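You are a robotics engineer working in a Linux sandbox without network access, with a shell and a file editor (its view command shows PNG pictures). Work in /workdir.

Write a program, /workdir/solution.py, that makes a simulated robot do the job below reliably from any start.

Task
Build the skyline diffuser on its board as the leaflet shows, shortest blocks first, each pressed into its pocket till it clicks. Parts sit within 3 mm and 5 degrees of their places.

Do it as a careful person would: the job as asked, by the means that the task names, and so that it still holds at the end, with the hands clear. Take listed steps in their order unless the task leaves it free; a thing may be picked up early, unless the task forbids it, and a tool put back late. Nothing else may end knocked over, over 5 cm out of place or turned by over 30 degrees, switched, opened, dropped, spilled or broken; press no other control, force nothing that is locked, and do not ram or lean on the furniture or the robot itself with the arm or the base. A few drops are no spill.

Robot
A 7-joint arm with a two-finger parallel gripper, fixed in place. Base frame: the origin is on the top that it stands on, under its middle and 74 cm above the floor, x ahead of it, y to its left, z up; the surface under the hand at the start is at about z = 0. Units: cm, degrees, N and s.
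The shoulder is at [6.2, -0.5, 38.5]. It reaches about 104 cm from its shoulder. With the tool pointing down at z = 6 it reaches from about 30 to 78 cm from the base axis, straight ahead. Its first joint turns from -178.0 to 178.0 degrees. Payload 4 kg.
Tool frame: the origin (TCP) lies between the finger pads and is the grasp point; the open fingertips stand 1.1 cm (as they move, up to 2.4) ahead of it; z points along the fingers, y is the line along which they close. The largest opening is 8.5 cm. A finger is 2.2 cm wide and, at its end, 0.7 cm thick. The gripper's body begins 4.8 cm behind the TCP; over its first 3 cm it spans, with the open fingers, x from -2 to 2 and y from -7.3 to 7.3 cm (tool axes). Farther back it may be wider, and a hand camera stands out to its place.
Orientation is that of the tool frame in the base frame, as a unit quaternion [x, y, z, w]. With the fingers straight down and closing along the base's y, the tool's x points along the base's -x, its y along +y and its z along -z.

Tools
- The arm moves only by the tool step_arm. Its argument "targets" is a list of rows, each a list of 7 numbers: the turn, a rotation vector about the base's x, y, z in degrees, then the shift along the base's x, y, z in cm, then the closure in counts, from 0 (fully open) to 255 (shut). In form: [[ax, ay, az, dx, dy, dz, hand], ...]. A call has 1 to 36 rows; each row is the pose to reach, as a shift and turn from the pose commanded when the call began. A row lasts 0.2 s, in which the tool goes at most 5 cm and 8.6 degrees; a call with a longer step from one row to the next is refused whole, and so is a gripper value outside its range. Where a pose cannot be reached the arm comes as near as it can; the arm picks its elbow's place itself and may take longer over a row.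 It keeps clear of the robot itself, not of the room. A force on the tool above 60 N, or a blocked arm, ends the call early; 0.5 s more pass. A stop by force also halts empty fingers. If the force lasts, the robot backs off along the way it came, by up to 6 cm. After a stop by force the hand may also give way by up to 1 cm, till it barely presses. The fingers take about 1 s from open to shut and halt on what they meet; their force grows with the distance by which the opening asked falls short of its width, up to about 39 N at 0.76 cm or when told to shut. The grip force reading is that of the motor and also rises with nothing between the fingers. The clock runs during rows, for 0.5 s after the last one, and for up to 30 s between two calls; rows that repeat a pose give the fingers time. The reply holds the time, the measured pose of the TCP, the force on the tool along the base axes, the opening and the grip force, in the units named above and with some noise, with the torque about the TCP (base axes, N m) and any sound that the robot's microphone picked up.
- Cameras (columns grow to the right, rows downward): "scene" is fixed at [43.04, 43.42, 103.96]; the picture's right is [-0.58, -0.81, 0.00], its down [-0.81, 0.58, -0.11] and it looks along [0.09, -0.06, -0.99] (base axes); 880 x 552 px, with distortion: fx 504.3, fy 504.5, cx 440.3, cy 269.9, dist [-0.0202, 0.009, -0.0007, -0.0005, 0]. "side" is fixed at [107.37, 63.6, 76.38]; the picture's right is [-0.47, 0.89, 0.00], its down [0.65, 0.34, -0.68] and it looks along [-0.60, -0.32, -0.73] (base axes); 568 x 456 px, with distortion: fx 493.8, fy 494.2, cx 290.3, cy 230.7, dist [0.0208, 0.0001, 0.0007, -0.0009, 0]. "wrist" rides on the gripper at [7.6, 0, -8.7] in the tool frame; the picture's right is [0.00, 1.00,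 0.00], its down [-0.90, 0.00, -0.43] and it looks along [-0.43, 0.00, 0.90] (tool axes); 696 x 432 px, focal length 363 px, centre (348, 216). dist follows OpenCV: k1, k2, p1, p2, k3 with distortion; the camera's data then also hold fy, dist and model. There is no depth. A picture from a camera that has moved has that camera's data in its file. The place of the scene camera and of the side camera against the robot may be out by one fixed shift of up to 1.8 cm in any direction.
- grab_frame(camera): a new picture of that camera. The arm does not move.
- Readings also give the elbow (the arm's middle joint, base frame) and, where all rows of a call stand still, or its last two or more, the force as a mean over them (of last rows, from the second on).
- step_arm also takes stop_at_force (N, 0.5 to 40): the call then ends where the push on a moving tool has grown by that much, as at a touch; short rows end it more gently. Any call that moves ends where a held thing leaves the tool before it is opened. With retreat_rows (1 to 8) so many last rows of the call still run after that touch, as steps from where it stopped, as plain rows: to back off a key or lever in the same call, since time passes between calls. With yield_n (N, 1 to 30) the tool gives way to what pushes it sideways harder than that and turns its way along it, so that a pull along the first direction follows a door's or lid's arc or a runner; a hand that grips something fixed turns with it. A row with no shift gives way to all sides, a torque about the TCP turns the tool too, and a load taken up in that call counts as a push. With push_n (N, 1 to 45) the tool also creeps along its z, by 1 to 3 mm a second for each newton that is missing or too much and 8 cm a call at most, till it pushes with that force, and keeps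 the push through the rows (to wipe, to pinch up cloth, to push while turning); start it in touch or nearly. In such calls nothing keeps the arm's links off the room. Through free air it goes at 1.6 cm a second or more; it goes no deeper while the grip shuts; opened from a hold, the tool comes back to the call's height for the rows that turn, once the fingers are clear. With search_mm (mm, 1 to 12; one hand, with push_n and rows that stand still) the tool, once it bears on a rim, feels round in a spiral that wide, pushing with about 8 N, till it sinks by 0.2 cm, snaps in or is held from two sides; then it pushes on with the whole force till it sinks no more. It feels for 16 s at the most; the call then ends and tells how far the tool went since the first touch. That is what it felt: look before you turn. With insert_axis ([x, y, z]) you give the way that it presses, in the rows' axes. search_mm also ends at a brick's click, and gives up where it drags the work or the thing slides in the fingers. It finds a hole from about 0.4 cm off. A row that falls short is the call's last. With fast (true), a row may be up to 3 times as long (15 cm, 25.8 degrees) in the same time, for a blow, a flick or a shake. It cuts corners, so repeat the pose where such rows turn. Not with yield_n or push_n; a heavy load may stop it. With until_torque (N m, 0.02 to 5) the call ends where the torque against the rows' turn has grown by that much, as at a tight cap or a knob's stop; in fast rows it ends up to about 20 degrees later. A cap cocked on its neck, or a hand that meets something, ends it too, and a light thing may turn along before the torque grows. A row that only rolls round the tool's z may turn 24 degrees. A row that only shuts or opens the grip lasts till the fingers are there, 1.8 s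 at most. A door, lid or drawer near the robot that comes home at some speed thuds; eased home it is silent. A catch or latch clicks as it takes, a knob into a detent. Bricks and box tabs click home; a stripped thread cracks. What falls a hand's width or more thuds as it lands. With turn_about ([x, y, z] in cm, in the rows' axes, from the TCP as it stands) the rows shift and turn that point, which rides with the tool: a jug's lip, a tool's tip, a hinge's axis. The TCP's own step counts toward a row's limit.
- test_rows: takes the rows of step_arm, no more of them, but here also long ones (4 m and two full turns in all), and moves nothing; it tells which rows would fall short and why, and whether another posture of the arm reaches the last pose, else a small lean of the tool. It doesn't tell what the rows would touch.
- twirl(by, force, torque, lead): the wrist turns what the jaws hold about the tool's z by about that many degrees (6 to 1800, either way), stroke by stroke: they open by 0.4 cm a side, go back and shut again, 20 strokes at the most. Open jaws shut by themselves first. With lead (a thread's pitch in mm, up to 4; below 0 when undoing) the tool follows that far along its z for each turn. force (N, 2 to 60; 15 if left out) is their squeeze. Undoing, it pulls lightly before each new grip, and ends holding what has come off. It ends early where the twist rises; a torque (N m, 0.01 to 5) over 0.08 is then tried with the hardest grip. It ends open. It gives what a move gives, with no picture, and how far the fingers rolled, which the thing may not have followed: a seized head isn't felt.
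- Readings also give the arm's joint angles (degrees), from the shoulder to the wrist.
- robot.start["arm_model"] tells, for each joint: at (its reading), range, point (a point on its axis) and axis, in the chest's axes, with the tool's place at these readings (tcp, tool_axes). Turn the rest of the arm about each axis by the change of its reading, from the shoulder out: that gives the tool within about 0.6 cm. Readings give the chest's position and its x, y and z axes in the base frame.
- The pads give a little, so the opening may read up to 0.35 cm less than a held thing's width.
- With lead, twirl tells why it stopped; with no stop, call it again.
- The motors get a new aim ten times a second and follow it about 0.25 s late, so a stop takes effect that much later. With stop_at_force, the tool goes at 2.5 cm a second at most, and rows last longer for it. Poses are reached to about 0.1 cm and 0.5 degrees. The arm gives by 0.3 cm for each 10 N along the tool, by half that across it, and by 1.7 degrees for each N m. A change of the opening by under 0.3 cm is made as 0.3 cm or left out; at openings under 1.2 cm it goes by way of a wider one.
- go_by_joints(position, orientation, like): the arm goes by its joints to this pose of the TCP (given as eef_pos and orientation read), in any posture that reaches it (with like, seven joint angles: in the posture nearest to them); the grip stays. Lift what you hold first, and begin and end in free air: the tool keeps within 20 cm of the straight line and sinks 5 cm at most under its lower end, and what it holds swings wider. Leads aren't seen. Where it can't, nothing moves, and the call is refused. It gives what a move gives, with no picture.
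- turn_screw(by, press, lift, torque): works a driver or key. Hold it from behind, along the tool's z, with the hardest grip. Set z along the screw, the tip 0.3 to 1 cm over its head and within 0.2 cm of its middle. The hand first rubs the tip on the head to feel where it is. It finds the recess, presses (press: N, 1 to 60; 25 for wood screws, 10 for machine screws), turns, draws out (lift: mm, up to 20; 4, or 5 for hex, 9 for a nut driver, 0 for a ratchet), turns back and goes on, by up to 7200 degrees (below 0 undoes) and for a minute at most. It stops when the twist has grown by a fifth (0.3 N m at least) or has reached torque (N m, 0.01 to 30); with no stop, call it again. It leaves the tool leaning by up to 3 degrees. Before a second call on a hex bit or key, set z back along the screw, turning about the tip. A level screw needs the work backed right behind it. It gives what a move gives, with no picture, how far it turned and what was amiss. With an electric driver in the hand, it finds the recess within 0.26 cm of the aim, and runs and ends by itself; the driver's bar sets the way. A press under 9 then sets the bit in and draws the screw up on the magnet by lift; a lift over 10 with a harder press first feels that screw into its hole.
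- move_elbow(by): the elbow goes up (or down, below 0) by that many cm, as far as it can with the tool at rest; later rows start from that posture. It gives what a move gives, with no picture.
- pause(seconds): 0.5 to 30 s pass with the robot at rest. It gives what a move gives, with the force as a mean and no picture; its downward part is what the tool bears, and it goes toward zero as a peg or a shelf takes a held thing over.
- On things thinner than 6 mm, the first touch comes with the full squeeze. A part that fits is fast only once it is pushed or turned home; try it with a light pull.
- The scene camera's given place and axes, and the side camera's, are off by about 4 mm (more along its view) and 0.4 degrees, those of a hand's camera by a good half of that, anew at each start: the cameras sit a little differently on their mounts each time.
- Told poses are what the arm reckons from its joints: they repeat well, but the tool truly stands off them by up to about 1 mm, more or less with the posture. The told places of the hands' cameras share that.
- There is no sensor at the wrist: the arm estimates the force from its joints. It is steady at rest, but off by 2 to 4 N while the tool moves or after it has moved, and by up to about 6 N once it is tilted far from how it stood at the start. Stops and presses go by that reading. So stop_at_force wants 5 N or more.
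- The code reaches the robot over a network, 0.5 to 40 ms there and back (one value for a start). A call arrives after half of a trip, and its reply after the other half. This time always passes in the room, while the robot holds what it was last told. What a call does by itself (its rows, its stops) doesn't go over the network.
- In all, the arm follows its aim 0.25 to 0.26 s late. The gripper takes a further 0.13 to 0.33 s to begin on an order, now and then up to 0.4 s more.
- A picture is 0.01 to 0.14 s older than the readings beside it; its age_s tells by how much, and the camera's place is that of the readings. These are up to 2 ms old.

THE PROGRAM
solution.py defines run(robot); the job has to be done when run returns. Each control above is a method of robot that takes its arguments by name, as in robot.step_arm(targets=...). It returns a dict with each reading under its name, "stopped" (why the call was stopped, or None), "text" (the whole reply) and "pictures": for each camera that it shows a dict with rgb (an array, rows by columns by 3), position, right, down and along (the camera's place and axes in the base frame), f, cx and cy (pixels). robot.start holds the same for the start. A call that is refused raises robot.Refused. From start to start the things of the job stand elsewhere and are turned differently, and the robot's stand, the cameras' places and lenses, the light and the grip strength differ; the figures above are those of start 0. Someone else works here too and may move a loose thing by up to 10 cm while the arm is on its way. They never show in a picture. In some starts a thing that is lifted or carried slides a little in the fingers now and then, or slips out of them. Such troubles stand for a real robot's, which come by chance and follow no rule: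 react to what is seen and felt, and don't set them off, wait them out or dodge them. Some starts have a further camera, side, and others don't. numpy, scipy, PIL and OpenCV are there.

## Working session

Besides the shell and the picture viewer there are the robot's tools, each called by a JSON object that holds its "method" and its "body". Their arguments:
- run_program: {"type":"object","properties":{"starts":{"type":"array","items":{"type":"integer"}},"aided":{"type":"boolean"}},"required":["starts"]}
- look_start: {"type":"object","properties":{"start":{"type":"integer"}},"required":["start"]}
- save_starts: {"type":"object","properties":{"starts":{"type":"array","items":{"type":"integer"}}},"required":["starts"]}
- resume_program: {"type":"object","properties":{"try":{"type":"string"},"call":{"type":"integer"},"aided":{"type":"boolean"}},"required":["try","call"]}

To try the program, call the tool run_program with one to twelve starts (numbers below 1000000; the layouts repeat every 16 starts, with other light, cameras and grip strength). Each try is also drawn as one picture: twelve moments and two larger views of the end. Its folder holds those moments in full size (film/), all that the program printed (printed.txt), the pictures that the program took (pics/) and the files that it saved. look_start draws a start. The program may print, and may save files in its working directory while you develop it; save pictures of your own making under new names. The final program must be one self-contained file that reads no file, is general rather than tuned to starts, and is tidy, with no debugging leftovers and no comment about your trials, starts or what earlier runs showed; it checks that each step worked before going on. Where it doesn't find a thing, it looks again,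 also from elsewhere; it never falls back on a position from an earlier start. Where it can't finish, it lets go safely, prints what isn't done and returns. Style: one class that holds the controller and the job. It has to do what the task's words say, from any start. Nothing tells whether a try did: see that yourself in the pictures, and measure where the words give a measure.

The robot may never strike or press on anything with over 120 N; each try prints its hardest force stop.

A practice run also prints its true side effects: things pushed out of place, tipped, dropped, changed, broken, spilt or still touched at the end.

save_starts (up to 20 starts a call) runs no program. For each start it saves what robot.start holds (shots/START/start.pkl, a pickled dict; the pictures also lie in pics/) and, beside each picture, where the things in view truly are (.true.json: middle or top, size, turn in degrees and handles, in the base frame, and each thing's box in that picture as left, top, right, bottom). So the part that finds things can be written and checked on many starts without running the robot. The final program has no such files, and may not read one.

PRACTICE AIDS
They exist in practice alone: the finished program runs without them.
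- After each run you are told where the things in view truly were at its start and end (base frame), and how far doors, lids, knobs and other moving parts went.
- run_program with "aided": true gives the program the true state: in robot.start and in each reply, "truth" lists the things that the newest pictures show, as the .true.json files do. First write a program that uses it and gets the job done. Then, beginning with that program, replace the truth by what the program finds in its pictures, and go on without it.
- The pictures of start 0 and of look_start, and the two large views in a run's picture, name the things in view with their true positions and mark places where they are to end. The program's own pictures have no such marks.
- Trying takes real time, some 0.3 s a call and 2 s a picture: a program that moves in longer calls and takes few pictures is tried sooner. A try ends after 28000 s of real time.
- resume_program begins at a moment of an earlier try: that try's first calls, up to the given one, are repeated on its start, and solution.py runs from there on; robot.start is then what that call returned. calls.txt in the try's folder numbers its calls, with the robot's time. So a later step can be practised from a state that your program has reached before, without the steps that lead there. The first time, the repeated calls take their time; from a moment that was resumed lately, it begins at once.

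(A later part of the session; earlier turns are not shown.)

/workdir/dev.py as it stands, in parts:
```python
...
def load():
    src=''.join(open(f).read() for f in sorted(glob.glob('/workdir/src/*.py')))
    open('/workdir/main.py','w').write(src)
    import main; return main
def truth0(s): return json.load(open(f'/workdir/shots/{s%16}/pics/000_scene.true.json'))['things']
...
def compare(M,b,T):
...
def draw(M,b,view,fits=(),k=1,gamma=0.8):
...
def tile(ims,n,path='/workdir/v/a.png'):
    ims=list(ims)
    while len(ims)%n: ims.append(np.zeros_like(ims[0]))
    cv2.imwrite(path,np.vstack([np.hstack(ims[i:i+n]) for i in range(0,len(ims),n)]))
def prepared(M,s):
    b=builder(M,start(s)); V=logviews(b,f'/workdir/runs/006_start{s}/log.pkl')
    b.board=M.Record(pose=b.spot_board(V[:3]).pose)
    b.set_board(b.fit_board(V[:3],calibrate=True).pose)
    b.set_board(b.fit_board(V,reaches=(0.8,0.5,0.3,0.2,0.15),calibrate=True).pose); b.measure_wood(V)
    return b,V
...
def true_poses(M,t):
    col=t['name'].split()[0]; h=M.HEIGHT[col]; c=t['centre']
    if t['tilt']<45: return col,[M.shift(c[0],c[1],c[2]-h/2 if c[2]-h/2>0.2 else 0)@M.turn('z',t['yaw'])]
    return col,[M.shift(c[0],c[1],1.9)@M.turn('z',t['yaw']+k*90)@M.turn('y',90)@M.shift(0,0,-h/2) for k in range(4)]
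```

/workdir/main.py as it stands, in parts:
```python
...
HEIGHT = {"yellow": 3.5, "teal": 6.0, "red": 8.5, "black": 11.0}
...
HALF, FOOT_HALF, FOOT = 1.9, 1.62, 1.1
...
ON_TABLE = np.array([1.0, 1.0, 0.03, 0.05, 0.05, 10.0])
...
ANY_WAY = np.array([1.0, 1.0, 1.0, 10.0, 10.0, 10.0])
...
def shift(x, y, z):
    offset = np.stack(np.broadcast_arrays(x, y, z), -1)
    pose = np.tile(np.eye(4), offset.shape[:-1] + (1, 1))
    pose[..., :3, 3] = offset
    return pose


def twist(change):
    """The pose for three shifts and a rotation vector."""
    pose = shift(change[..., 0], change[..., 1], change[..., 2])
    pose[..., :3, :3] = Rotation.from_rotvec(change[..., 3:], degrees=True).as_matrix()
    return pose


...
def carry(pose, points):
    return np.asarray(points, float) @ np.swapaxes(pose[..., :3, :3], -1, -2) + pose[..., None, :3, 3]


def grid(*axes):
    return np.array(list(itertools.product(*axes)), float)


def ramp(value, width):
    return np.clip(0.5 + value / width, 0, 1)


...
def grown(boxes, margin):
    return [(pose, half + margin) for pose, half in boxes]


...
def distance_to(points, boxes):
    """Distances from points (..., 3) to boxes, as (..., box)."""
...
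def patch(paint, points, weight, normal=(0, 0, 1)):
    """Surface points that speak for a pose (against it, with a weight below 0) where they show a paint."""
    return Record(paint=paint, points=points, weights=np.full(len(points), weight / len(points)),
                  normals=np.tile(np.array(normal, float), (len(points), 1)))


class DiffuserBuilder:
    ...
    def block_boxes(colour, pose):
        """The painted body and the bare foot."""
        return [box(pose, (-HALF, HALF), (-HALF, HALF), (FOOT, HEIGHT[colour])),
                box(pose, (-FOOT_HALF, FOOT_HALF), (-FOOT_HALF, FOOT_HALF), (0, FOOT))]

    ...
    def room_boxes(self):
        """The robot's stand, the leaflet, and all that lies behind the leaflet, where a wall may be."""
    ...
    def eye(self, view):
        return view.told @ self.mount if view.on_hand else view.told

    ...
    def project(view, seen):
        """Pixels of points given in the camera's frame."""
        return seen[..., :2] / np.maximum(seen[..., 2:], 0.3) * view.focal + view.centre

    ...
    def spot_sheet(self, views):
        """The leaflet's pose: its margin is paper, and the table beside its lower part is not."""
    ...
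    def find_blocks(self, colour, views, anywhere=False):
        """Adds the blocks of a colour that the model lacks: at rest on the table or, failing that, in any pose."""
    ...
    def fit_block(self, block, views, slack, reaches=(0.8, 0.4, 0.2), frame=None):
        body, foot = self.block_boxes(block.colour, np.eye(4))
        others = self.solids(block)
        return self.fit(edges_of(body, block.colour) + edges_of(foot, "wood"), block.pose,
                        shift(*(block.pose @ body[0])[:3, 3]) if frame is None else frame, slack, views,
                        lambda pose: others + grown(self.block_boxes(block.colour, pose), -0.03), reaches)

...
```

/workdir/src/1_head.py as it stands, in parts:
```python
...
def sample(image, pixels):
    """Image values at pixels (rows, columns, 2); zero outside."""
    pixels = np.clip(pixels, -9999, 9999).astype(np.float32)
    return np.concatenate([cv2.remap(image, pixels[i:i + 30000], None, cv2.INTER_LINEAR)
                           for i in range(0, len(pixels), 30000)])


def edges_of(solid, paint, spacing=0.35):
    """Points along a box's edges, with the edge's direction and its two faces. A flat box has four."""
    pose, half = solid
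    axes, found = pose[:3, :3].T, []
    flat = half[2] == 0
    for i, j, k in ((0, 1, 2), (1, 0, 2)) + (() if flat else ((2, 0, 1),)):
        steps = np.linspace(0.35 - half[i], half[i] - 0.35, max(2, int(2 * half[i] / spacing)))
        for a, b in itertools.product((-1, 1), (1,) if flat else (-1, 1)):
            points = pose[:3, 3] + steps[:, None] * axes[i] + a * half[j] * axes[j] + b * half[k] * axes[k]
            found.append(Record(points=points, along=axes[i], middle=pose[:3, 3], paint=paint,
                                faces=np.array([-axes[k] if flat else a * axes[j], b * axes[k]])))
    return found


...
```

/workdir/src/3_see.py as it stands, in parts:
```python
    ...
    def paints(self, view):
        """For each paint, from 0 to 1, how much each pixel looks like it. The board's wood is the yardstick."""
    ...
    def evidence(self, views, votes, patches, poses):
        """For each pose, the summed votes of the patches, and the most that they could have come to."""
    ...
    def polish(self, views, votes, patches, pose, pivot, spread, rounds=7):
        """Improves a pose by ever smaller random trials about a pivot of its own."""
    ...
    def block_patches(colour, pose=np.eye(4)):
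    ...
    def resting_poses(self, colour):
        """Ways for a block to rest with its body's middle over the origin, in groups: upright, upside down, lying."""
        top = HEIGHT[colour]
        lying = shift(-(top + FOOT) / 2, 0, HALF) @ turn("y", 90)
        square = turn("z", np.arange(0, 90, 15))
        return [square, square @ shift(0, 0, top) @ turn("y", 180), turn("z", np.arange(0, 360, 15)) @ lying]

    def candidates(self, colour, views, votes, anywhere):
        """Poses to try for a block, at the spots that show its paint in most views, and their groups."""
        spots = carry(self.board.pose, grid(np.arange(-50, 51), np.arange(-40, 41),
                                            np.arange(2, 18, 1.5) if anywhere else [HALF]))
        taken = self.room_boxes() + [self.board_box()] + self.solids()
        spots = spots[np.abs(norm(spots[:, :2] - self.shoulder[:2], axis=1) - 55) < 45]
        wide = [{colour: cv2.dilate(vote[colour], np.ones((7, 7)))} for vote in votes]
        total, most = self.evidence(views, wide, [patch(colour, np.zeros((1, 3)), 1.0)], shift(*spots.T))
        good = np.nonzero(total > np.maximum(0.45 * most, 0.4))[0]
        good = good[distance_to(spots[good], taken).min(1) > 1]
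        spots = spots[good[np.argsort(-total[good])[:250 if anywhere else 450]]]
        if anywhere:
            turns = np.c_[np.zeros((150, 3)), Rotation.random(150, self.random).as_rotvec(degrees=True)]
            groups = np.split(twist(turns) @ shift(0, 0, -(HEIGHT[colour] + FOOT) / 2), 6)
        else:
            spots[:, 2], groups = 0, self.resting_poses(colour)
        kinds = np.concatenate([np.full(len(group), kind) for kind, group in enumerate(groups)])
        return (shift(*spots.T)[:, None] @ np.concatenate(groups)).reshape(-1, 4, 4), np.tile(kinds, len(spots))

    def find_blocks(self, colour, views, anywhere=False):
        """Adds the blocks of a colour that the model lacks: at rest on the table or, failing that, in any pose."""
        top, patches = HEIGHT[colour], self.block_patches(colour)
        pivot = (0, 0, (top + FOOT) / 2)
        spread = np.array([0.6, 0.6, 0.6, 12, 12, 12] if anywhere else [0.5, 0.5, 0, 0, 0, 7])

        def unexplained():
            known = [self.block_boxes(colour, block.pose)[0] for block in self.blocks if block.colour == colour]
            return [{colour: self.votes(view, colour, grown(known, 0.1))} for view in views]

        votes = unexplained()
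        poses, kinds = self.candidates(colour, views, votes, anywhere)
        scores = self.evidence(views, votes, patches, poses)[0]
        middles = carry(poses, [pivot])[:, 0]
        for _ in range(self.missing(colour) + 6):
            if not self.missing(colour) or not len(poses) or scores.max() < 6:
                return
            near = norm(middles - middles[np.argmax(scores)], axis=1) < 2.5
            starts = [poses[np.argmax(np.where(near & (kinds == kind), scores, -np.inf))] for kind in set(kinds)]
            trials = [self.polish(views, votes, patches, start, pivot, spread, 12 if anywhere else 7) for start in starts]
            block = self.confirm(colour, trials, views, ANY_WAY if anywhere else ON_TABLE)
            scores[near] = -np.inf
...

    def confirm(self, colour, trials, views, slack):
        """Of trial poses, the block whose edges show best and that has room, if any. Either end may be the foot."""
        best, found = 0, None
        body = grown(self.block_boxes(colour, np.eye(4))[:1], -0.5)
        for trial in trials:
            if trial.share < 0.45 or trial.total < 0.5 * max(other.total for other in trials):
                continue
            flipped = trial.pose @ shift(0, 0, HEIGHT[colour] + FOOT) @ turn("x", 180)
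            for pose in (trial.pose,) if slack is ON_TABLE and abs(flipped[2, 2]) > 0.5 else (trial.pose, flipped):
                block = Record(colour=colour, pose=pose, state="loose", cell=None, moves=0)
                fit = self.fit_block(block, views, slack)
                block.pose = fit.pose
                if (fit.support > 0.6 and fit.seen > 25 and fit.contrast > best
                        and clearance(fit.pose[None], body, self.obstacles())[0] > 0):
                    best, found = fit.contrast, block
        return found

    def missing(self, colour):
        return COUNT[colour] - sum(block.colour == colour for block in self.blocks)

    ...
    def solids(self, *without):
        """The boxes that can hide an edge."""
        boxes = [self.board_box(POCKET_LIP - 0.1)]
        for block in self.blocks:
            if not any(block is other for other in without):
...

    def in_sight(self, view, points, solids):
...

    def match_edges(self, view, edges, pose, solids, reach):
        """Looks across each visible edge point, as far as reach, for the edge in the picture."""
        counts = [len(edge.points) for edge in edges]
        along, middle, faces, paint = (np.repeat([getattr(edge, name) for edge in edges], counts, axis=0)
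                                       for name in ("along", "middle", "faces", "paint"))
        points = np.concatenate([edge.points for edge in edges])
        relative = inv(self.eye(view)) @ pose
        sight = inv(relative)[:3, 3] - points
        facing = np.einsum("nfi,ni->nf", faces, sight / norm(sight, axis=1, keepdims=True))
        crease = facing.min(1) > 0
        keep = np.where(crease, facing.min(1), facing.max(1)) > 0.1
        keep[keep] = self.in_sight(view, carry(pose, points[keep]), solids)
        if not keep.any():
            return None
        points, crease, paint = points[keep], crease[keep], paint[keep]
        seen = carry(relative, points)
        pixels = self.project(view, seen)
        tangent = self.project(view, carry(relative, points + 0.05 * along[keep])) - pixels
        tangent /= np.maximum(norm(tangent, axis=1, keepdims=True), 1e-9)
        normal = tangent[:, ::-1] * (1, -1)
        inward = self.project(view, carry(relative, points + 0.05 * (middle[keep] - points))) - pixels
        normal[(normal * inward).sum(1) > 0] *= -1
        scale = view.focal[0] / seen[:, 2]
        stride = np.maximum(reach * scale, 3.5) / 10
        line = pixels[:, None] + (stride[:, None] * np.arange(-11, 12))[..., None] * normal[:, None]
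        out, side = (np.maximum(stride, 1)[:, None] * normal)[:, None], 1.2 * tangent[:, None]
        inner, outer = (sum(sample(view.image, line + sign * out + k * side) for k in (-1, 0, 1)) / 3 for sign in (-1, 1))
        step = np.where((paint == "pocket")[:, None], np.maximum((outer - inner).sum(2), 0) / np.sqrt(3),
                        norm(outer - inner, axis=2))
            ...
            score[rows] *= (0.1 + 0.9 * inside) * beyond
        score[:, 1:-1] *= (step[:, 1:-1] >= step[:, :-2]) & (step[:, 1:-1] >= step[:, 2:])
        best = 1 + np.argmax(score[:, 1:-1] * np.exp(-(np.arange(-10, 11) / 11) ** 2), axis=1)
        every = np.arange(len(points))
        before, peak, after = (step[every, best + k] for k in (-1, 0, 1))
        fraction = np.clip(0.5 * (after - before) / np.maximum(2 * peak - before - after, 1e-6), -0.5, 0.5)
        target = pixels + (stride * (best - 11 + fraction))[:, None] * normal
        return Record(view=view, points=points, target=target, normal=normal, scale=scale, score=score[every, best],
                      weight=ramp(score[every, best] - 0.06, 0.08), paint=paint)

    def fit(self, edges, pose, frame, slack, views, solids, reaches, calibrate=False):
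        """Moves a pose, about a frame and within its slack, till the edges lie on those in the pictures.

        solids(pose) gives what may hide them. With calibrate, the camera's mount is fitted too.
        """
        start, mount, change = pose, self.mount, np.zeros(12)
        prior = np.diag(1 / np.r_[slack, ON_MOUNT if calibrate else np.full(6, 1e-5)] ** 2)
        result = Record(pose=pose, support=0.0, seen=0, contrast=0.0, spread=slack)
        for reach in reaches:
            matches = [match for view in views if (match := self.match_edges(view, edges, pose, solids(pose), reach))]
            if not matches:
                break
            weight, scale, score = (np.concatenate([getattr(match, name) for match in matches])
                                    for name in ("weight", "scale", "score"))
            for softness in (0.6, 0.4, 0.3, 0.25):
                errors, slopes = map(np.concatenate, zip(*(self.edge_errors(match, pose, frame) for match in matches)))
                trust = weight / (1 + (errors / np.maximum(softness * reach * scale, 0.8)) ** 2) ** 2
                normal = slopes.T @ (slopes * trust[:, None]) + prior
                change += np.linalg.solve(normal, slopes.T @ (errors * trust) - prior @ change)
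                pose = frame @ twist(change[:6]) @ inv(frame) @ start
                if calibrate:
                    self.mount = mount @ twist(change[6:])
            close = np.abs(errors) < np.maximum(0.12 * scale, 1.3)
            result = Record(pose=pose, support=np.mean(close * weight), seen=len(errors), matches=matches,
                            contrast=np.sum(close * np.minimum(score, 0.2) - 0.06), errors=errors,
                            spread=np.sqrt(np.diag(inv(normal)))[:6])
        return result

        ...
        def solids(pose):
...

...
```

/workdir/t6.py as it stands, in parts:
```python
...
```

View /workdir/v/a.png

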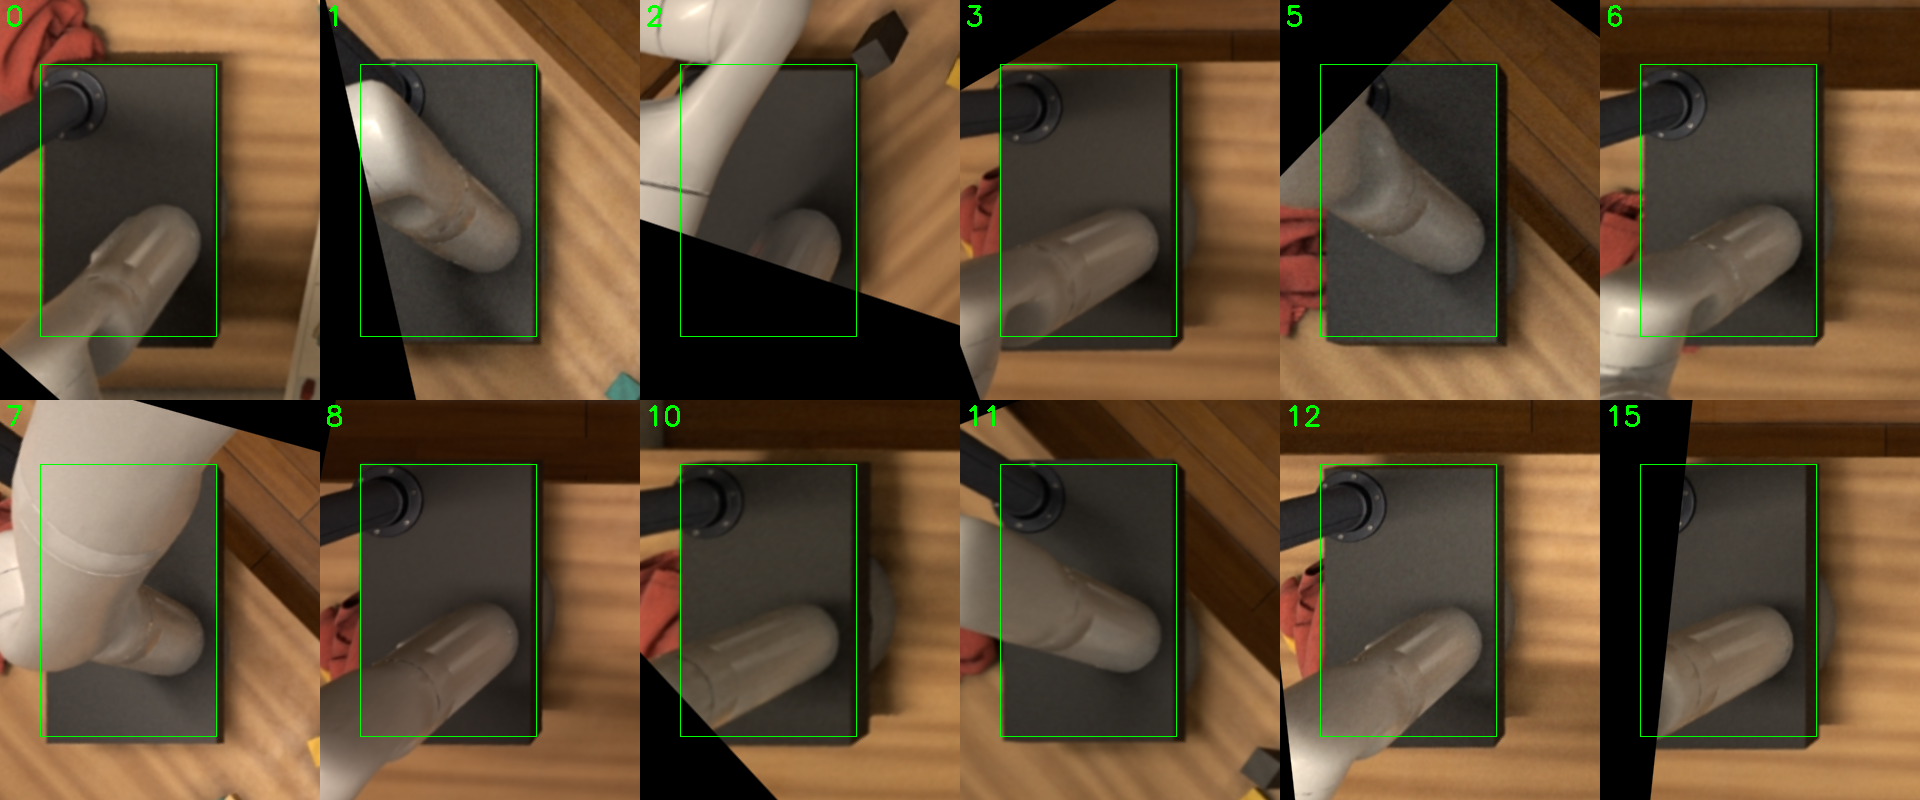

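```bash
cd /workdir && sed -i 's/^PLATE = .*/PLATE = (-10.0, 11.9), (-13.5, 22.0), (0.0, 10.3)/' src/1_head.py && python t6.py
```

```text
   ----/----/----/----/ 0.1
0 6 15 6.5 b0.15/-1/0 b0.12/-1/0 b0.18/1/0 b0.11/-0/0 r0.19/-0/0 r0.18/1/0 r0.09/-0/0 r0.18/1/0 t0.10/0/0 t0.17/-1/0 t0.08/-1/-0 y0.21/-0/0 y0.14/-0/0 y0.08/0/0 y0.20/-0/0
   ----/----/----/----/ 0.0
0 3 12 3.8 b0.17/0/0 r0.15/-0/0 r0.15/0/0 r0.09/-0/0 r0.19/1/0 t0.16/-1/0 t0.09/1/0 t0.09/-1/-0 y0.18/-0/0 y0.14/-0/0 y0.14/-1/0 y1.06/0/90
  MISS yellow [50.4, 42.1, 1.8] 0 12.9 14.7 0.63 49 [  2.77 -20.95   1.83]
  MISS black [32.6, 39.6, 5.5] 0 30.1 32.7 0.91 154 [ 20.73 -20.26   5.53]
  MISS black [77.0, 29.0, 5.5] 0 15.5 17.9 0.85 71 [-22.37  -5.22   5.53]
  MISS black [33.4, 12.7, 5.5] 0 25.9 28.7 0.92 205 [22.65  6.59  5.53]
   rybt/tb-r/byry/yrtb/ 0.1
2 6 14 7.6 b0.13/0/-0 b0.12/1/0 b0.10/-1/0 r0.19/-1/0 r0.18/-1/0 r0.19/-0/0 r0.22/-0/-0 t0.07/0/0 t0.15/-0/0 t0.11/0/0 y0.16/0/0 y0.16/0/0 y0.13/0/0 y0.20/-0/0
  MISS black [52.4, 59.8, 5.5] 0 23.0 31.9 0.88 107 [-22.85  -8.41   5.55]
   rybt/tb-r/byry/yrtb/ 0.1
2 3 13 3.4 b0.12/0/-0 b0.14/1/0 r0.18/-1/0 r0.15/-1/0 r0.19/0/0 r0.16/-0/-0 t0.09/0/0 t0.14/-0/0 t0.09/0/0 y0.15/0/0 y0.17/0/0 y0.19/0/0 y1.22/0/90
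  MISS yellow [16.5, 38.5, 1.8] 0 11.7 14.9 0.56 64 [ 17.1  -20.5    1.82]
  MISS black [14.5, 23.3, 5.5] 0 24.7 27.4 0.92 126 [ 29.66 -11.72   5.52]
  MISS black [52.4, 59.8, 5.5] 0 11.3 13.7 0.81 27 [-22.85  -8.41   5.55]
   rybt/tb-r/byry/yrtb/ 0.1
12 6 14 7.3 b0.20/-3/-0 b0.06/-0/0 b0.31/1/0 b0.25/-0/0 r0.24/0/0 r0.06/-0/0 r0.11/0/0 t0.25/-1/0 t0.17/0/0 t0.17/-0/0 y0.14/1/0 y0.20/-0/0 y0.05/1/0 y0.24/1/0
  MISS red [78.2, 15.6, 4.3] 0 67.2 74.5 0.88 375 [-17.35 -16.     4.32]
   rybt/tb-r/byry/yrtb/ 0.0
12 3 14 3.3 b0.21/-3/0 b0.09/-1/0 b0.33/1/0 r0.25/0/0 r0.19/1/0 r0.06/0/0 r0.12/1/0 t0.22/-1/0 t0.20/-0/0 t0.17/-0/0 y0.12/1/0 y0.23/-0/0 y0.05/1/0 y0.21/1/0
  MISS black [31.7, -2.6, 5.5] 0 18.1 18.8 0.8 129 [29.23  2.    5.47]
   rybt/tb-r/byry/yrtb/ 0.1
13 6 15 5.7 b0.18/-0/0 b0.10/-1/0 b0.20/-1/0 b0.19/0/0 r0.09/-1/0 r0.17/-0/0 r0.14/-0/0 r0.18/-0/0 t0.15/-0/0 t0.15/0/0 t0.09/-0/0 y0.07/0/0 y0.13/-0/0 y0.09/-0/0 y0.19/-1/0
   rybt/tb-r/byry/yrtb/ 0.0
13 3 14 3.9 b0.12/0/0 b0.10/-1/0 b0.18/0/0 r0.10/-0/0 r0.16/-0/0 r0.20/1/0 r0.12/-0/0 t0.12/0/0 t0.14/-0/0 t0.11/-0/0 y0.07/-0/0 y0.10/-0/0 y0.14/-0/0 y0.18/-0/0
  MISS black [78.1, -8.6, 5.5] 0 24.6 28.1 0.94 115 [-16.5    3.46   5.53]
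   rybt/tb-r/byry/yrtb/ 0.1
14 6 15 6.2 b0.12/1/0 b0.19/1/0 b0.19/-1/0 b0.12/1/0 r0.18/0/0 r0.13/1/0 r0.15/0/0 r0.16/-1/0 t0.22/0/0 t0.17/-0/0 t0.15/-0/0 y0.14/0/0 y0.21/-1/0 y0.18/-0/0 y0.18/0/0
   rybt/tb-r/byry/yrtb/ 0.0
14 3 14 2.9 b0.18/1/0 b0.13/1/0 b0.14/1/0 r0.18/0/0 r0.15/1/0 r0.13/-0/0 r0.18/-0/0 t0.21/0/0 t0.15/-1/0 t0.17/-0/0 y0.14/0/0 y0.20/-0/0 y0.16/0/0 y0.19/-0/0
  MISS black [82.3, -5.9, 5.5] 0 10.6 13.4 0.78 49 [-23.14  -4.14   5.52]
```

```bash
cd /workdir && cat > t7.py <<'E'
from dev import *
M=load()
for s,n,col in ((0,3,'black'),(12,6,'red'),(13,3,'black'),(2,6,'black')):
    b,V=prepared(M,s); b.sheet=b.spot_sheet(V); V=V[:n]; print('=====',s,n)
    oc=b.confirm; ocand=b.candidates
    def conf(col,trials,views,slack):
        r=oc(col,trials,views,slack); trial=max(trials,key=lambda t:t.total); c=M.carry(trial.pose,[(0,0,M.HEIGHT[col]/2)])[0]
        t=min([t for t in truth0(s) if col in t['name']],key=lambda t:np.linalg.norm(c-t['centre']))
        print(col,c,trial.pose[2,2].round(),[(round(t.total),float(round(t.share,2))) for t in trials],bool(r),'err',np.linalg.norm(c-t['centre']).round(1),t['tilt']); return r
    def cand(*a):
        P,K=ocand(*a); print(len(P)//36,[int((np.linalg.norm(P[::36,:2,3]-t['centre'][:2],axis=1)<1.5).sum()) for t in truth0(s) if col in t['name']]); return P,K
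    b.confirm=conf; b.candidates=cand
    b.find_blocks(col,V)
E
python t7.py
```

```text
===== 0 3
450 [8, 7, 7, 7]
black [93.11 -6.96  1.9 ] 0.0 [(32, 0.98), (32, 0.98), (50, 1.0)] True err 39.6 0
black [93.58 -6.23  1.9 ] 0.0 [(0, 0.0), (0, 0.0), (50, 1.0)] False err 39.1 0
black [95.65 -4.21  1.9 ] 0.0 [(0, 0.0), (0, 0.0), (48, 1.0)] False err 38.3 0
black [98.43 -1.56  1.9 ] 0.0 [(0, 0.0), (0, 0.0), (45, 0.99)] False err 37.5 0
black [93.54 -6.37  1.9 ] 0.0 [(0, 0.0), (0, 0.0), (50, 1.0)] False err 39.2 0
black [91.61 -6.68  1.9 ] 0.0 [(0, 0.0), (0, 0.0), (49, 1.0)] False err 38.7 0
black [92.09 -7.43  1.9 ] 0.0 [(0, 0.0), (0, 0.0), (50, 1.0)] False err 39.6 0
black [89.14 -6.05  1.9 ] 0.0 [(0, 0.0), (0, 0.0), (37, 0.9)] False err 37.3 0
black [98.52 -2.51  1.9 ] 0.0 [(0, 0.0), (0, 0.0), (44, 0.99)] False err 38.3 0
black [93.57 -6.22  1.9 ] 0.0 [(0, 0.0), (0, 0.0), (50, 1.0)] False err 39.1 0
===== 12 6
154 [7, 6, 7, 7]
red [54.38 15.96  4.25] 1.0 [(76, 1.0), (59, 0.79), (92, 0.96)] True err 0.3 0
red [77.73 15.94  1.9 ] 0.0 [(0, 0.0), (57, 0.74), (59, 0.63)] False err 2.5 0
red [78.28 16.07  4.25] 1.0 [(63, 0.81), (56, 0.77), (52, 0.55)] False err 0.5 0
red [ 85.48 -17.53   1.9 ] 0.0 [(0, 0.0), (29, 0.71), (40, 0.69)] False err 2.4 0
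red [77.73 15.96  1.9 ] 0.0 [(0, 0.0), (0, 0.0), (59, 0.62)] False err 2.5 0
red [ 85.37 -17.42   4.25] 1.0 [(41, 1.0), (25, 0.63), (0, 0.0)] True err 0.1 0
red [83.25 -3.96  4.25] 1.0 [(44, 0.97), (25, 0.68), (0, 0.0)] True err 0.1 0
red [ 53.24 -32.11   4.25] -1.0 [(7, 0.27), (18, 0.6), (10, 0.3)] False err 35.3 0
===== 13 3
393 [7, 4, 7, 7]
black [43.13 -8.33  1.9 ] 0.0 [(35, 1.0), (35, 1.0), (50, 0.88)] True err 3.9 0
black [36.74 10.35  1.9 ] 0.0 [(0, 0.95), (0, 0.84), (48, 0.79)] False err 4.0 0
black [37.8   9.14  5.5 ] 1.0 [(46, 0.92), (37, 0.86), (0, 0.24)] True err 0.2 0
black [ 36.65 -15.25   1.9 ] 0.0 [(0, 0.97), (0, 0.24), (41, 0.68)] False err 4.1 0
black [ 34.31 -15.87   1.9 ] 0.0 [(0, 0.38), (0, 0.44), (42, 0.64)] False err 3.7 0
black [ 95.78 -36.77   1.9 ] 0.0 [(0, 0.47), (0, 0.44), (38, 0.95)] False err 33.4 0
black [ 34.53 -15.41   5.5 ] 1.0 [(40, 0.99), (37, 0.85), (0, 0.42)] True err 0.3 0
black [ 97.31 -36.26   1.9 ] 0.0 [(0, 0.86), (0, 0.46), (36, 1.0)] False err 33.9 0
black [ 96.24 -37.79   1.9 ] 0.0 [(0, 0.93), (0, 0.45), (34, 1.0)] False err 34.6 0
black [ 95.58 -36.17   1.9 ] 0.0 [(0, 0.47), (0, 0.93), (36, 0.99)] False err 32.8 0
===== 2 6
429 [7, 7, 7, 8]
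black [32.73 26.6   1.9 ] 0.0 [(51, 0.49), (51, 0.49), (179, 0.95)] True err 1.2 90
black [28.95 12.66  5.5 ] 1.0 [(52, 0.99), (47, 0.83), (-21, -0.68)] True err 0.2 0
black [90.94 41.03  1.9 ] 0.0 [(-21, -0.68), (-21, -0.69), (45, 0.98)] False err 43.0 0
black [91.59 43.68  1.9 ] 0.0 [(-21, -0.67), (-21, -0.68), (41, 0.95)] False err 42.5 0
black [14.24 23.38  5.5 ] 1.0 [(38, 1.0), (31, 0.83), (-21, -0.68)] True err 0.3 0
black [90.06 39.71  1.9 ] 0.0 [(-21, -0.68), (-21, -0.67), (45, 1.0)] False err 42.8 0
black [91.78 42.75  1.9 ] 0.0 [(-21, -0.68), (-21, -0.68), (42, 0.97)] False err 43.1 0
black [91.08 44.89  1.9 ] 0.0 [(-21, -0.68), (-22, -0.68), (39, 0.95)] False err 41.6 0
black [54.14 62.53  5.5 ] -1.0 [(23, 0.67), (31, 0.96), (-21, -0.68)] False err 3.2 0
black [90.79 43.16  1.9 ] 0.0 [(-21, -0.68), (-21, -0.76), (39, 0.99)] False err 42.0 0
```

```bash
cd /workdir && python - <<'E'
s=open('src/3_see.py').read()
a=s.index("    def candidates"); b=s.index("    def confirm")
s=s[:a]+'''    def candidates(self, colour, views, votes, anywhere):
        """Poses to try for a block, at the spots that show its paint in most views; their groups; and their odds."""
        spots = grid(np.arange(-50, 51), np.arange(-40, 41), np.arange(2, 18, 1.5) if anywhere else [HALF])
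        odds = 1 - 0.7 * ramp(np.max(np.abs(spots[:, :2]) - (36, 30), axis=1), 10)
        spots = carry(self.board.pose, spots)
        wide = [{colour: cv2.dilate(vote[colour], np.ones((7, 7)))} for vote in votes]
        total, most = self.evidence(views, wide, [patch(colour, np.zeros((1, 3)), 1.0)], shift(*spots.T))
        good = np.nonzero(total > np.maximum(0.45 * most, 0.4))[0]
        good = good[distance_to(spots[good], self.room_boxes() + self.solids()).min(1) > 1]
        good = good[np.argsort(-(total * odds)[good])[:250 if anywhere else 500]]
        if anywhere:
            turns = np.c_[np.zeros((150, 3)), Rotation.random(150, self.random).as_rotvec(degrees=True)]
            groups = np.split(twist(turns) @ shift(0, 0, -(HEIGHT[colour] + FOOT) / 2), 3)
        else:
            spots[:, 2], groups = 0, self.resting_poses(colour)
        kinds = np.concatenate([np.full(len(group), kind) for kind, group in enumerate(groups)])
        poses = (shift(*spots[good].T)[:, None] @ np.concatenate(groups)).reshape(-1, 4, 4)
        return poses, np.tile(kinds, len(good)), np.repeat(odds[good], len(kinds))

    def find_blocks(self, colour, views, anywhere=False):
        """Adds the blocks of a colour that the model lacks: at rest on the table or, failing that, in any pose."""
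        top, patches = HEIGHT[colour], self.block_patches(colour)
        pivot = (0, 0, (top + FOOT) / 2)
        spread = np.array([0.6, 0.6, 0.6, 12, 12, 12] if anywhere else [0.5, 0.5, 0, 0, 0, 7])

        def unexplained():
            known = [self.block_boxes(colour, block.pose)[0] for block in self.blocks if block.colour == colour]
            return [{colour: self.votes(view, colour, grown(known, 0.1))} for view in views]

        votes = unexplained()
        poses, kinds, odds = self.candidates(colour, views, votes, anywhere)
        scores = self.evidence(views, votes, patches, poses)[0]
        middles = carry(poses, [pivot])[:, 0]
        for _ in range(self.missing(colour) + 10):
            if not self.missing(colour) or not len(poses) or np.max(scores * odds) < 3:
                return
            near = norm(middles[:, :2] - middles[np.argmax(scores * odds), :2], axis=1) < 2 + top / 3
            picks = [np.argmax(scores * odds * near * (kinds == kind)) for kind in set(kinds[near & (scores * odds > 3)])]
            trials = [self.polish(views, votes, patches, poses[pick], pivot, spread, 12 if anywhere else 7)
                      for pick in picks]
            block = self.confirm(colour, trials, views, ANY_WAY if anywhere else ON_TABLE)
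            if block:
                self.blocks.append(block)
                votes = unexplained()
                stale = (scores > 3) & (norm(middles - block.pose[:3, 3], axis=1) < 25)
                scores[stale] = self.evidence(views, votes, patches, poses[stale])[0]
            else:
                for pick in picks:
                    odds[(kinds == kinds[pick]) & (norm(middles - middles[pick], axis=1) < 3)] = 0

'''+s[b:]
s=s.replace('''        points = np.concatenate([edge.points for edge in edges])
''','''        points, part = np.concatenate([edge.points for edge in edges]), np.repeat(1 / np.array(counts), counts)
''')
s=s.replace('''weight=ramp(score[every, best] - 0.06, 0.08), paint=paint)''','''weight=ramp(score[every, best] - 0.06, 0.08), paint=paint, part=part[keep])''')
s=s.replace('''            weight, scale, score = (np.concatenate([getattr(match, name) for match in matches])
                                    for name in ("weight", "scale", "score"))''','''            weight, scale, score, part = (np.concatenate([getattr(match, name) for match in matches])
                                          for name in ("weight", "scale", "score", "part"))''')
s=s.replace("support=np.mean(close * weight)","support=np.average(close * weight, weights=part)")
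open('src/3_see.py','w').write(s)
E
cat > t7.py <<'E'
from dev import *
M=load()
good=[];bad=[]
for s in (0,2,12,13,14):
  for n in (6,3):
    b,V=prepared(M,s); V=V[:n]; b.sheet=b.spot_sheet(V); t0=time.time()
    of=b.fit_block
    def fb(k,*a,**kw):
        f=of(k,*a,**kw); c=M.carry(f.pose,[(0,0,M.HEIGHT[k.colour]/2)])[0]
        t=min([t for t in truth0(s) if k.colour in t['name']],key=lambda t:np.linalg.norm(c-t['centre']))
        ok=np.linalg.norm(c-t['centre'])<.5 and abs(np.degrees(np.arccos(np.clip(f.pose[2,2],-1,1)))-t['tilt'])<10
        (good if ok else bad).append((f.support,f.seen,f.contrast,np.linalg.norm(c-t['centre']),k.colour,s,n)); return f
    b.fit_block=fb
    for c in reversed(M.HEIGHT): b.find_blocks(c,V)
    C=compare(M,b,truth0(s))
    print(s,n,len(b.blocks),round(time.time()-t0,1),' '.join(f'{c[0]}{e:.2f}/{y:.0f}/{tl:.0f}' for c,e,y,tl in C if e>.3))
f=lambda L:' '.join(f'{x[4][0]}{x[0]:.2f}/{x[1]}/e{x[3]:.1f}' for x in L)
print(f(sorted(good)[:25])); print(f(sorted(bad)[::-1][:40]))
E
python t7.py
```

```text
0 6 15 6.0 
0 3 15 3.5 y1.06/0/90
2 6 14 6.8 
2 3 14 3.3 y1.22/0/90
12 6 15 5.2 b0.31/1/0
12 3 15 2.5 b0.33/1/0
13 6 14 7.2 
13 3 15 2.5 
14 6 15 5.1 
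14 3 15 2.5 
b0.20/136/e0.1 b0.42/155/e0.3 b0.57/395/e0.1 y0.58/87/e0.2 y0.60/87/e0.1 y0.64/125/e0.2 y0.64/135/e0.1 b0.64/328/e0.2 y0.64/174/e0.1 b0.65/30/e0.1 y0.67/144/e0.2 y0.68/165/e0.2 b0.68/123/e0.2 y0.68/205/e0.2 y0.69/73/e0.1 y0.70/87/e0.2 y0.71/205/e0.1 y0.71/221/e0.2 t0.71/410/e0.1 y0.71/400/e0.2 r0.71/45/e0.1 y0.71/200/e0.1 y0.72/244/e0.2 y0.72/174/e0.2 y0.72/312/e0.2
y0.66/74/e1.2 b0.63/200/e0.9 y0.60/77/e1.1 y0.58/114/e1.1 b0.57/550/e1.0 y0.53/102/e1.2 b0.53/219/e1.0 y0.53/34/e3.5 y0.51/77/e1.0 b0.51/554/e1.0 y0.48/103/e0.2 b0.48/91/e34.4 t0.48/500/e0.9 t0.48/273/e0.9 t0.47/267/e1.2 t0.46/220/e1.2 t0.46/194/e1.1 y0.45/231/e1.0 y0.45/251/e0.2 y0.45/135/e1.0 y0.45/91/e0.1 r0.44/279/e0.9 y0.44/150/e1.0 y0.44/409/e0.3 y0.43/302/e1.3 b0.43/232/e0.5 y0.43/256/e0.5 t0.42/446/e1.2 y0.42/265/e0.3 y0.42/103/e0.2 y0.42/293/e0.2 y0.42/173/e1.3 y0.41/140/e0.1 y0.40/103/e0.2 y0.40/382/e0.1 y0.40/72/e0.3 y0.40/265/e1.2 y0.40/75/e1.3 r0.39/156/e1.0 y0.39/78/e0.1
```

```bash
cd /workdir && cat > t9.py <<'E'
from dev import *
M=load()
ims=[]
for s,xy in ((2,(52.4,59.8)),(13,(78.1,-8.6)),(13,(38,9)),(0,(50.4,42.1)),(2,(16.5,38.5)),(12,(31.7,-2.6))):
    b,V=prepared(M,s); b.sheet=b.spot_sheet(V)
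    t=min(truth0(s),key=lambda t:np.linalg.norm(np.array(t['centre'][:2])-xy)); col,P=true_poses(M,t)
    k=M.Record(colour=col,pose=P[0],state='loose'); f=b.fit_block(k,V,M.ON_TABLE); print(f.support,f.seen)
    for v in V:
        c=b.project(v,M.carry(np.linalg.inv(b.eye(v)),[t['centre']]))[0]
        ims.append(cv2.getRectSubPix(cv2.copyMakeBorder(draw(M,b,v,[f],2),9,9,9,9,0),(240,240),tuple(c*2+9)))
tile(ims,6)
E
python t9.py
```

```text
0.40118738288787614 154
0.9194233436216334 301
0.5724155743455277 393
0.7922188626534328 223
0.6636375886982091 218
0.7590570764440536 205
```

View /workdir/v/a.png

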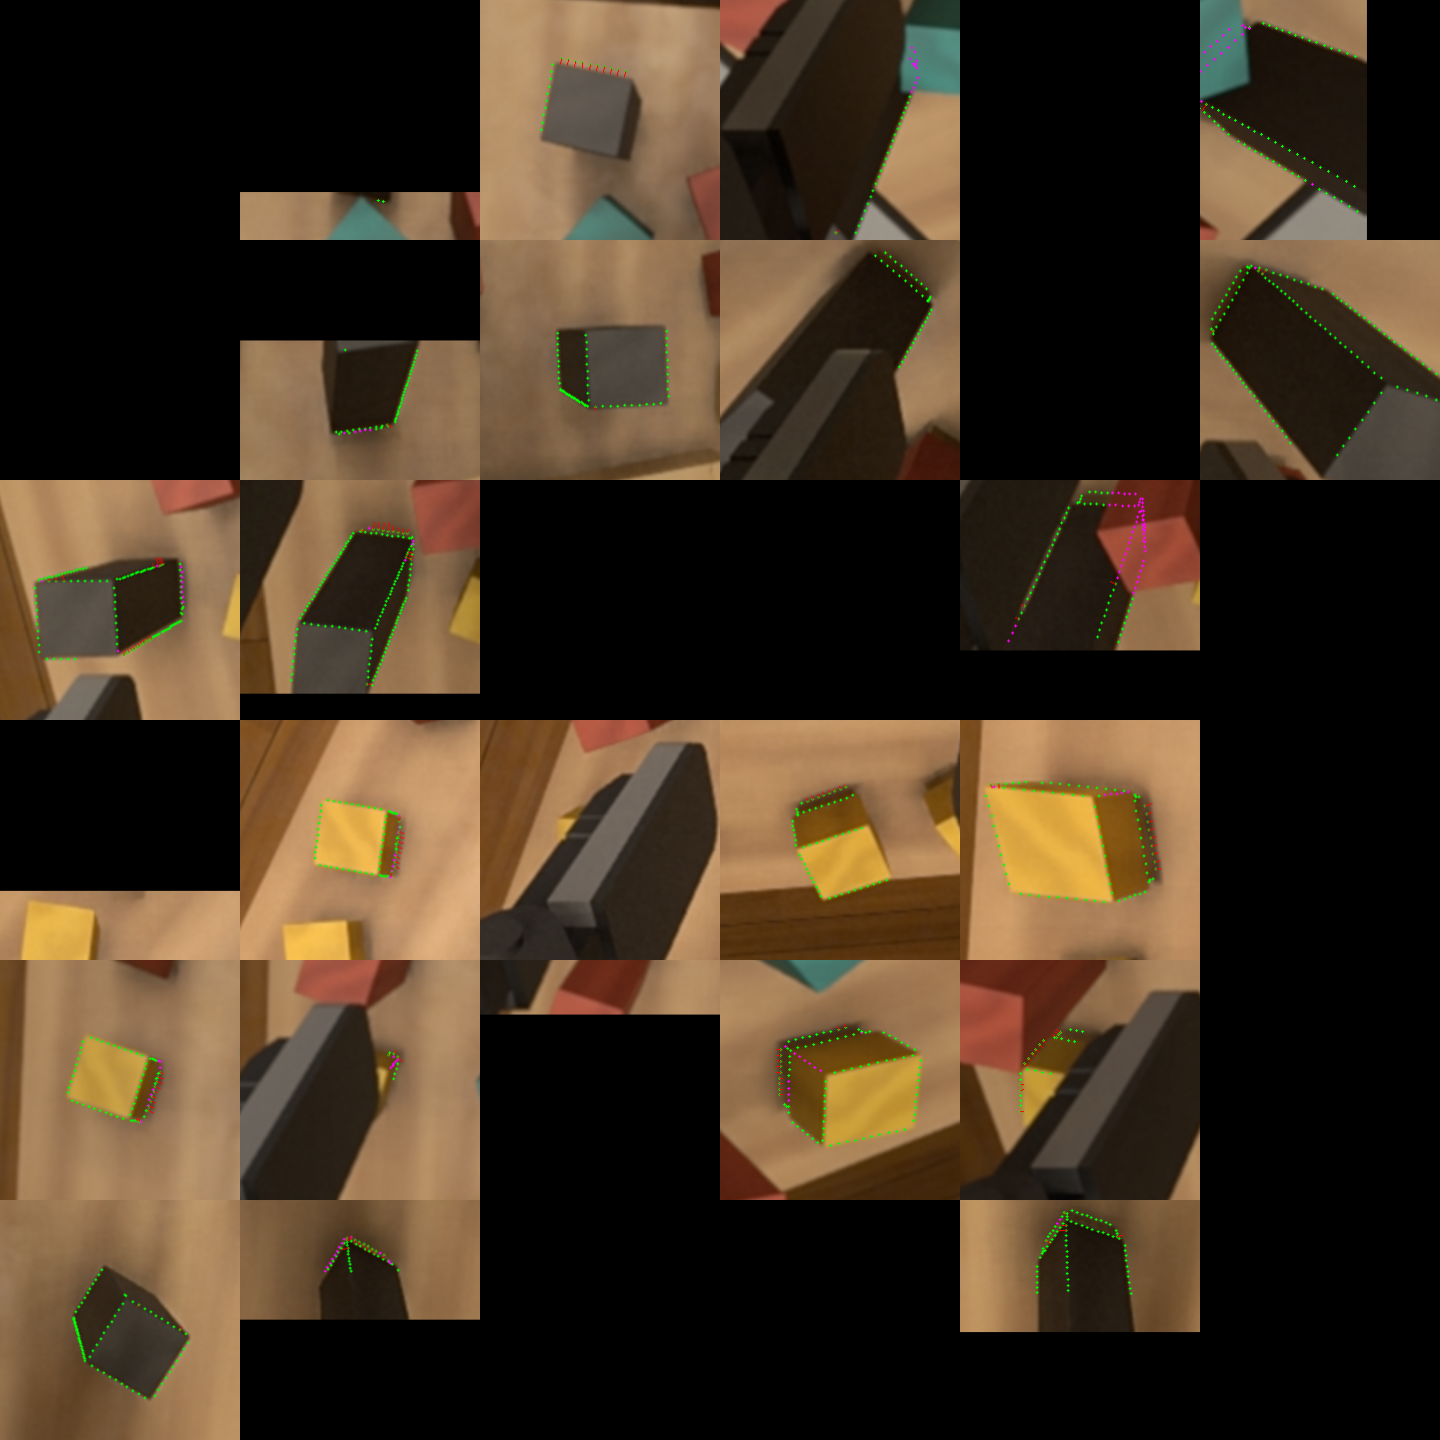

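```bash
cd /workdir && python - <<'E'
s=open('src/1_head.py').read()
s=s.replace('''                                faces=np.array([-axes[k] if flat else a * axes[j], b * axes[k]])))''','''                                faces=np.array([-2 * half[j] * axes[k] if flat else 2 * a * half[k] * axes[j],
                                                2 * b * half[j] * axes[k]])))''')
s=s.replace('''"""Points along a box's edges, with the edge's direction and its two faces. A flat box has four."""''','''"""Points along a box's edges, with each edge's direction and its faces' normals, scaled by their widths."""''')
open('src/1_head.py','w').write(s)
s=open('src/3_see.py').read()
a=s.index("        sight = inv(relative)[:3, 3] - points"); b=s.index("        tangent = self.project(view, carry(relative, points + 0.05")
s=s[:a]+'''        sight = inv(relative)[:3, 3] - points
        widths = view.focal[0] * np.einsum("nfi,ni->nf", faces, sight / np.sum(sight ** 2, axis=1, keepdims=True))
        crease = widths.min(1) > 1
        keep = np.where(crease, widths.min(1), widths.max(1)) > 2.5
        keep[keep] = self.in_sight(view, carry(pose, points[keep]), solids)
        within = self.project(view, carry(relative, points + 0.1 * (middle - points)))[None]
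        for colour in set(HEIGHT) & set(self.paints(view)):
            keep &= (sample(self.paints(view)[colour], within)[0] < 0.6) | ~np.isin(paint, list(set(HEIGHT) - {colour}))
        if not keep.any():
            return None
        points, crease, paint = points[keep], crease[keep], paint[keep]
        seen = carry(relative, points)
        pixels = self.project(view, seen)
'''+s[b:]
s=s.replace("part=part[keep])",'part=part[keep] * np.where(paint == "wood", 0.1, 1))')
open('src/3_see.py','w').write(s)
E
python t7.py
```

```text
0 6 15 5.8 
0 3 15 4.1 y1.06/0/90
2 6 15 7.2 
2 3 15 3.4 y1.22/0/90
12 6 15 5.4 
12 3 15 2.6 
13 6 15 6.4 
13 3 15 2.9 
14 6 15 5.8 
14 3 15 2.7 
r0.23/381/e0.3 b0.36/157/e0.0 r0.64/192/e0.2 y0.67/74/e0.2 r0.68/353/e0.2 y0.69/205/e0.2 y0.70/89/e0.2 y0.70/88/e0.1 y0.73/136/e0.2 y0.74/115/e0.1 y0.74/272/e0.2 y0.75/400/e0.2 y0.75/155/e0.1 y0.76/58/e0.2 y0.77/206/e0.1 y0.77/166/e0.2 y0.79/137/e0.1 y0.80/180/e0.1 y0.81/213/e0.1 b0.81/268/e0.2 b0.82/187/e0.1 y0.82/344/e0.1 y0.82/309/e0.1 r0.82/232/e0.2 y0.82/131/e0.2
b0.91/232/e0.9 b0.91/591/e1.0 y0.83/77/e1.1 t0.82/191/e1.2 y0.80/77/e1.2 t0.80/256/e1.2 t0.79/484/e0.9 t0.79/276/e0.9 b0.79/644/e1.0 t0.79/212/e1.2 t0.77/417/e1.2 y0.76/123/e1.1 y0.75/103/e0.2 b0.75/244/e1.0 y0.70/148/e0.1 y0.69/77/e1.0 y0.67/103/e0.2 b0.65/257/e0.5 y0.64/145/e0.2 y0.64/183/e0.2 t0.62/149/e1.1 y0.62/90/e0.2 y0.62/123/e0.1 y0.61/115/e1.2 t0.61/123/e1.4 y0.60/386/e0.1 t0.59/84/e1.8 t0.58/156/e1.1 y0.57/226/e0.2 y0.57/295/e0.3 y0.57/176/e1.0 y0.57/351/e0.3 y0.57/225/e1.0 y0.57/135/e0.9 y0.57/68/e1.1 y0.56/177/e1.3 y0.56/345/e0.2 y0.55/86/e1.3 y0.55/256/e0.1 y0.55/206/e1.2
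```

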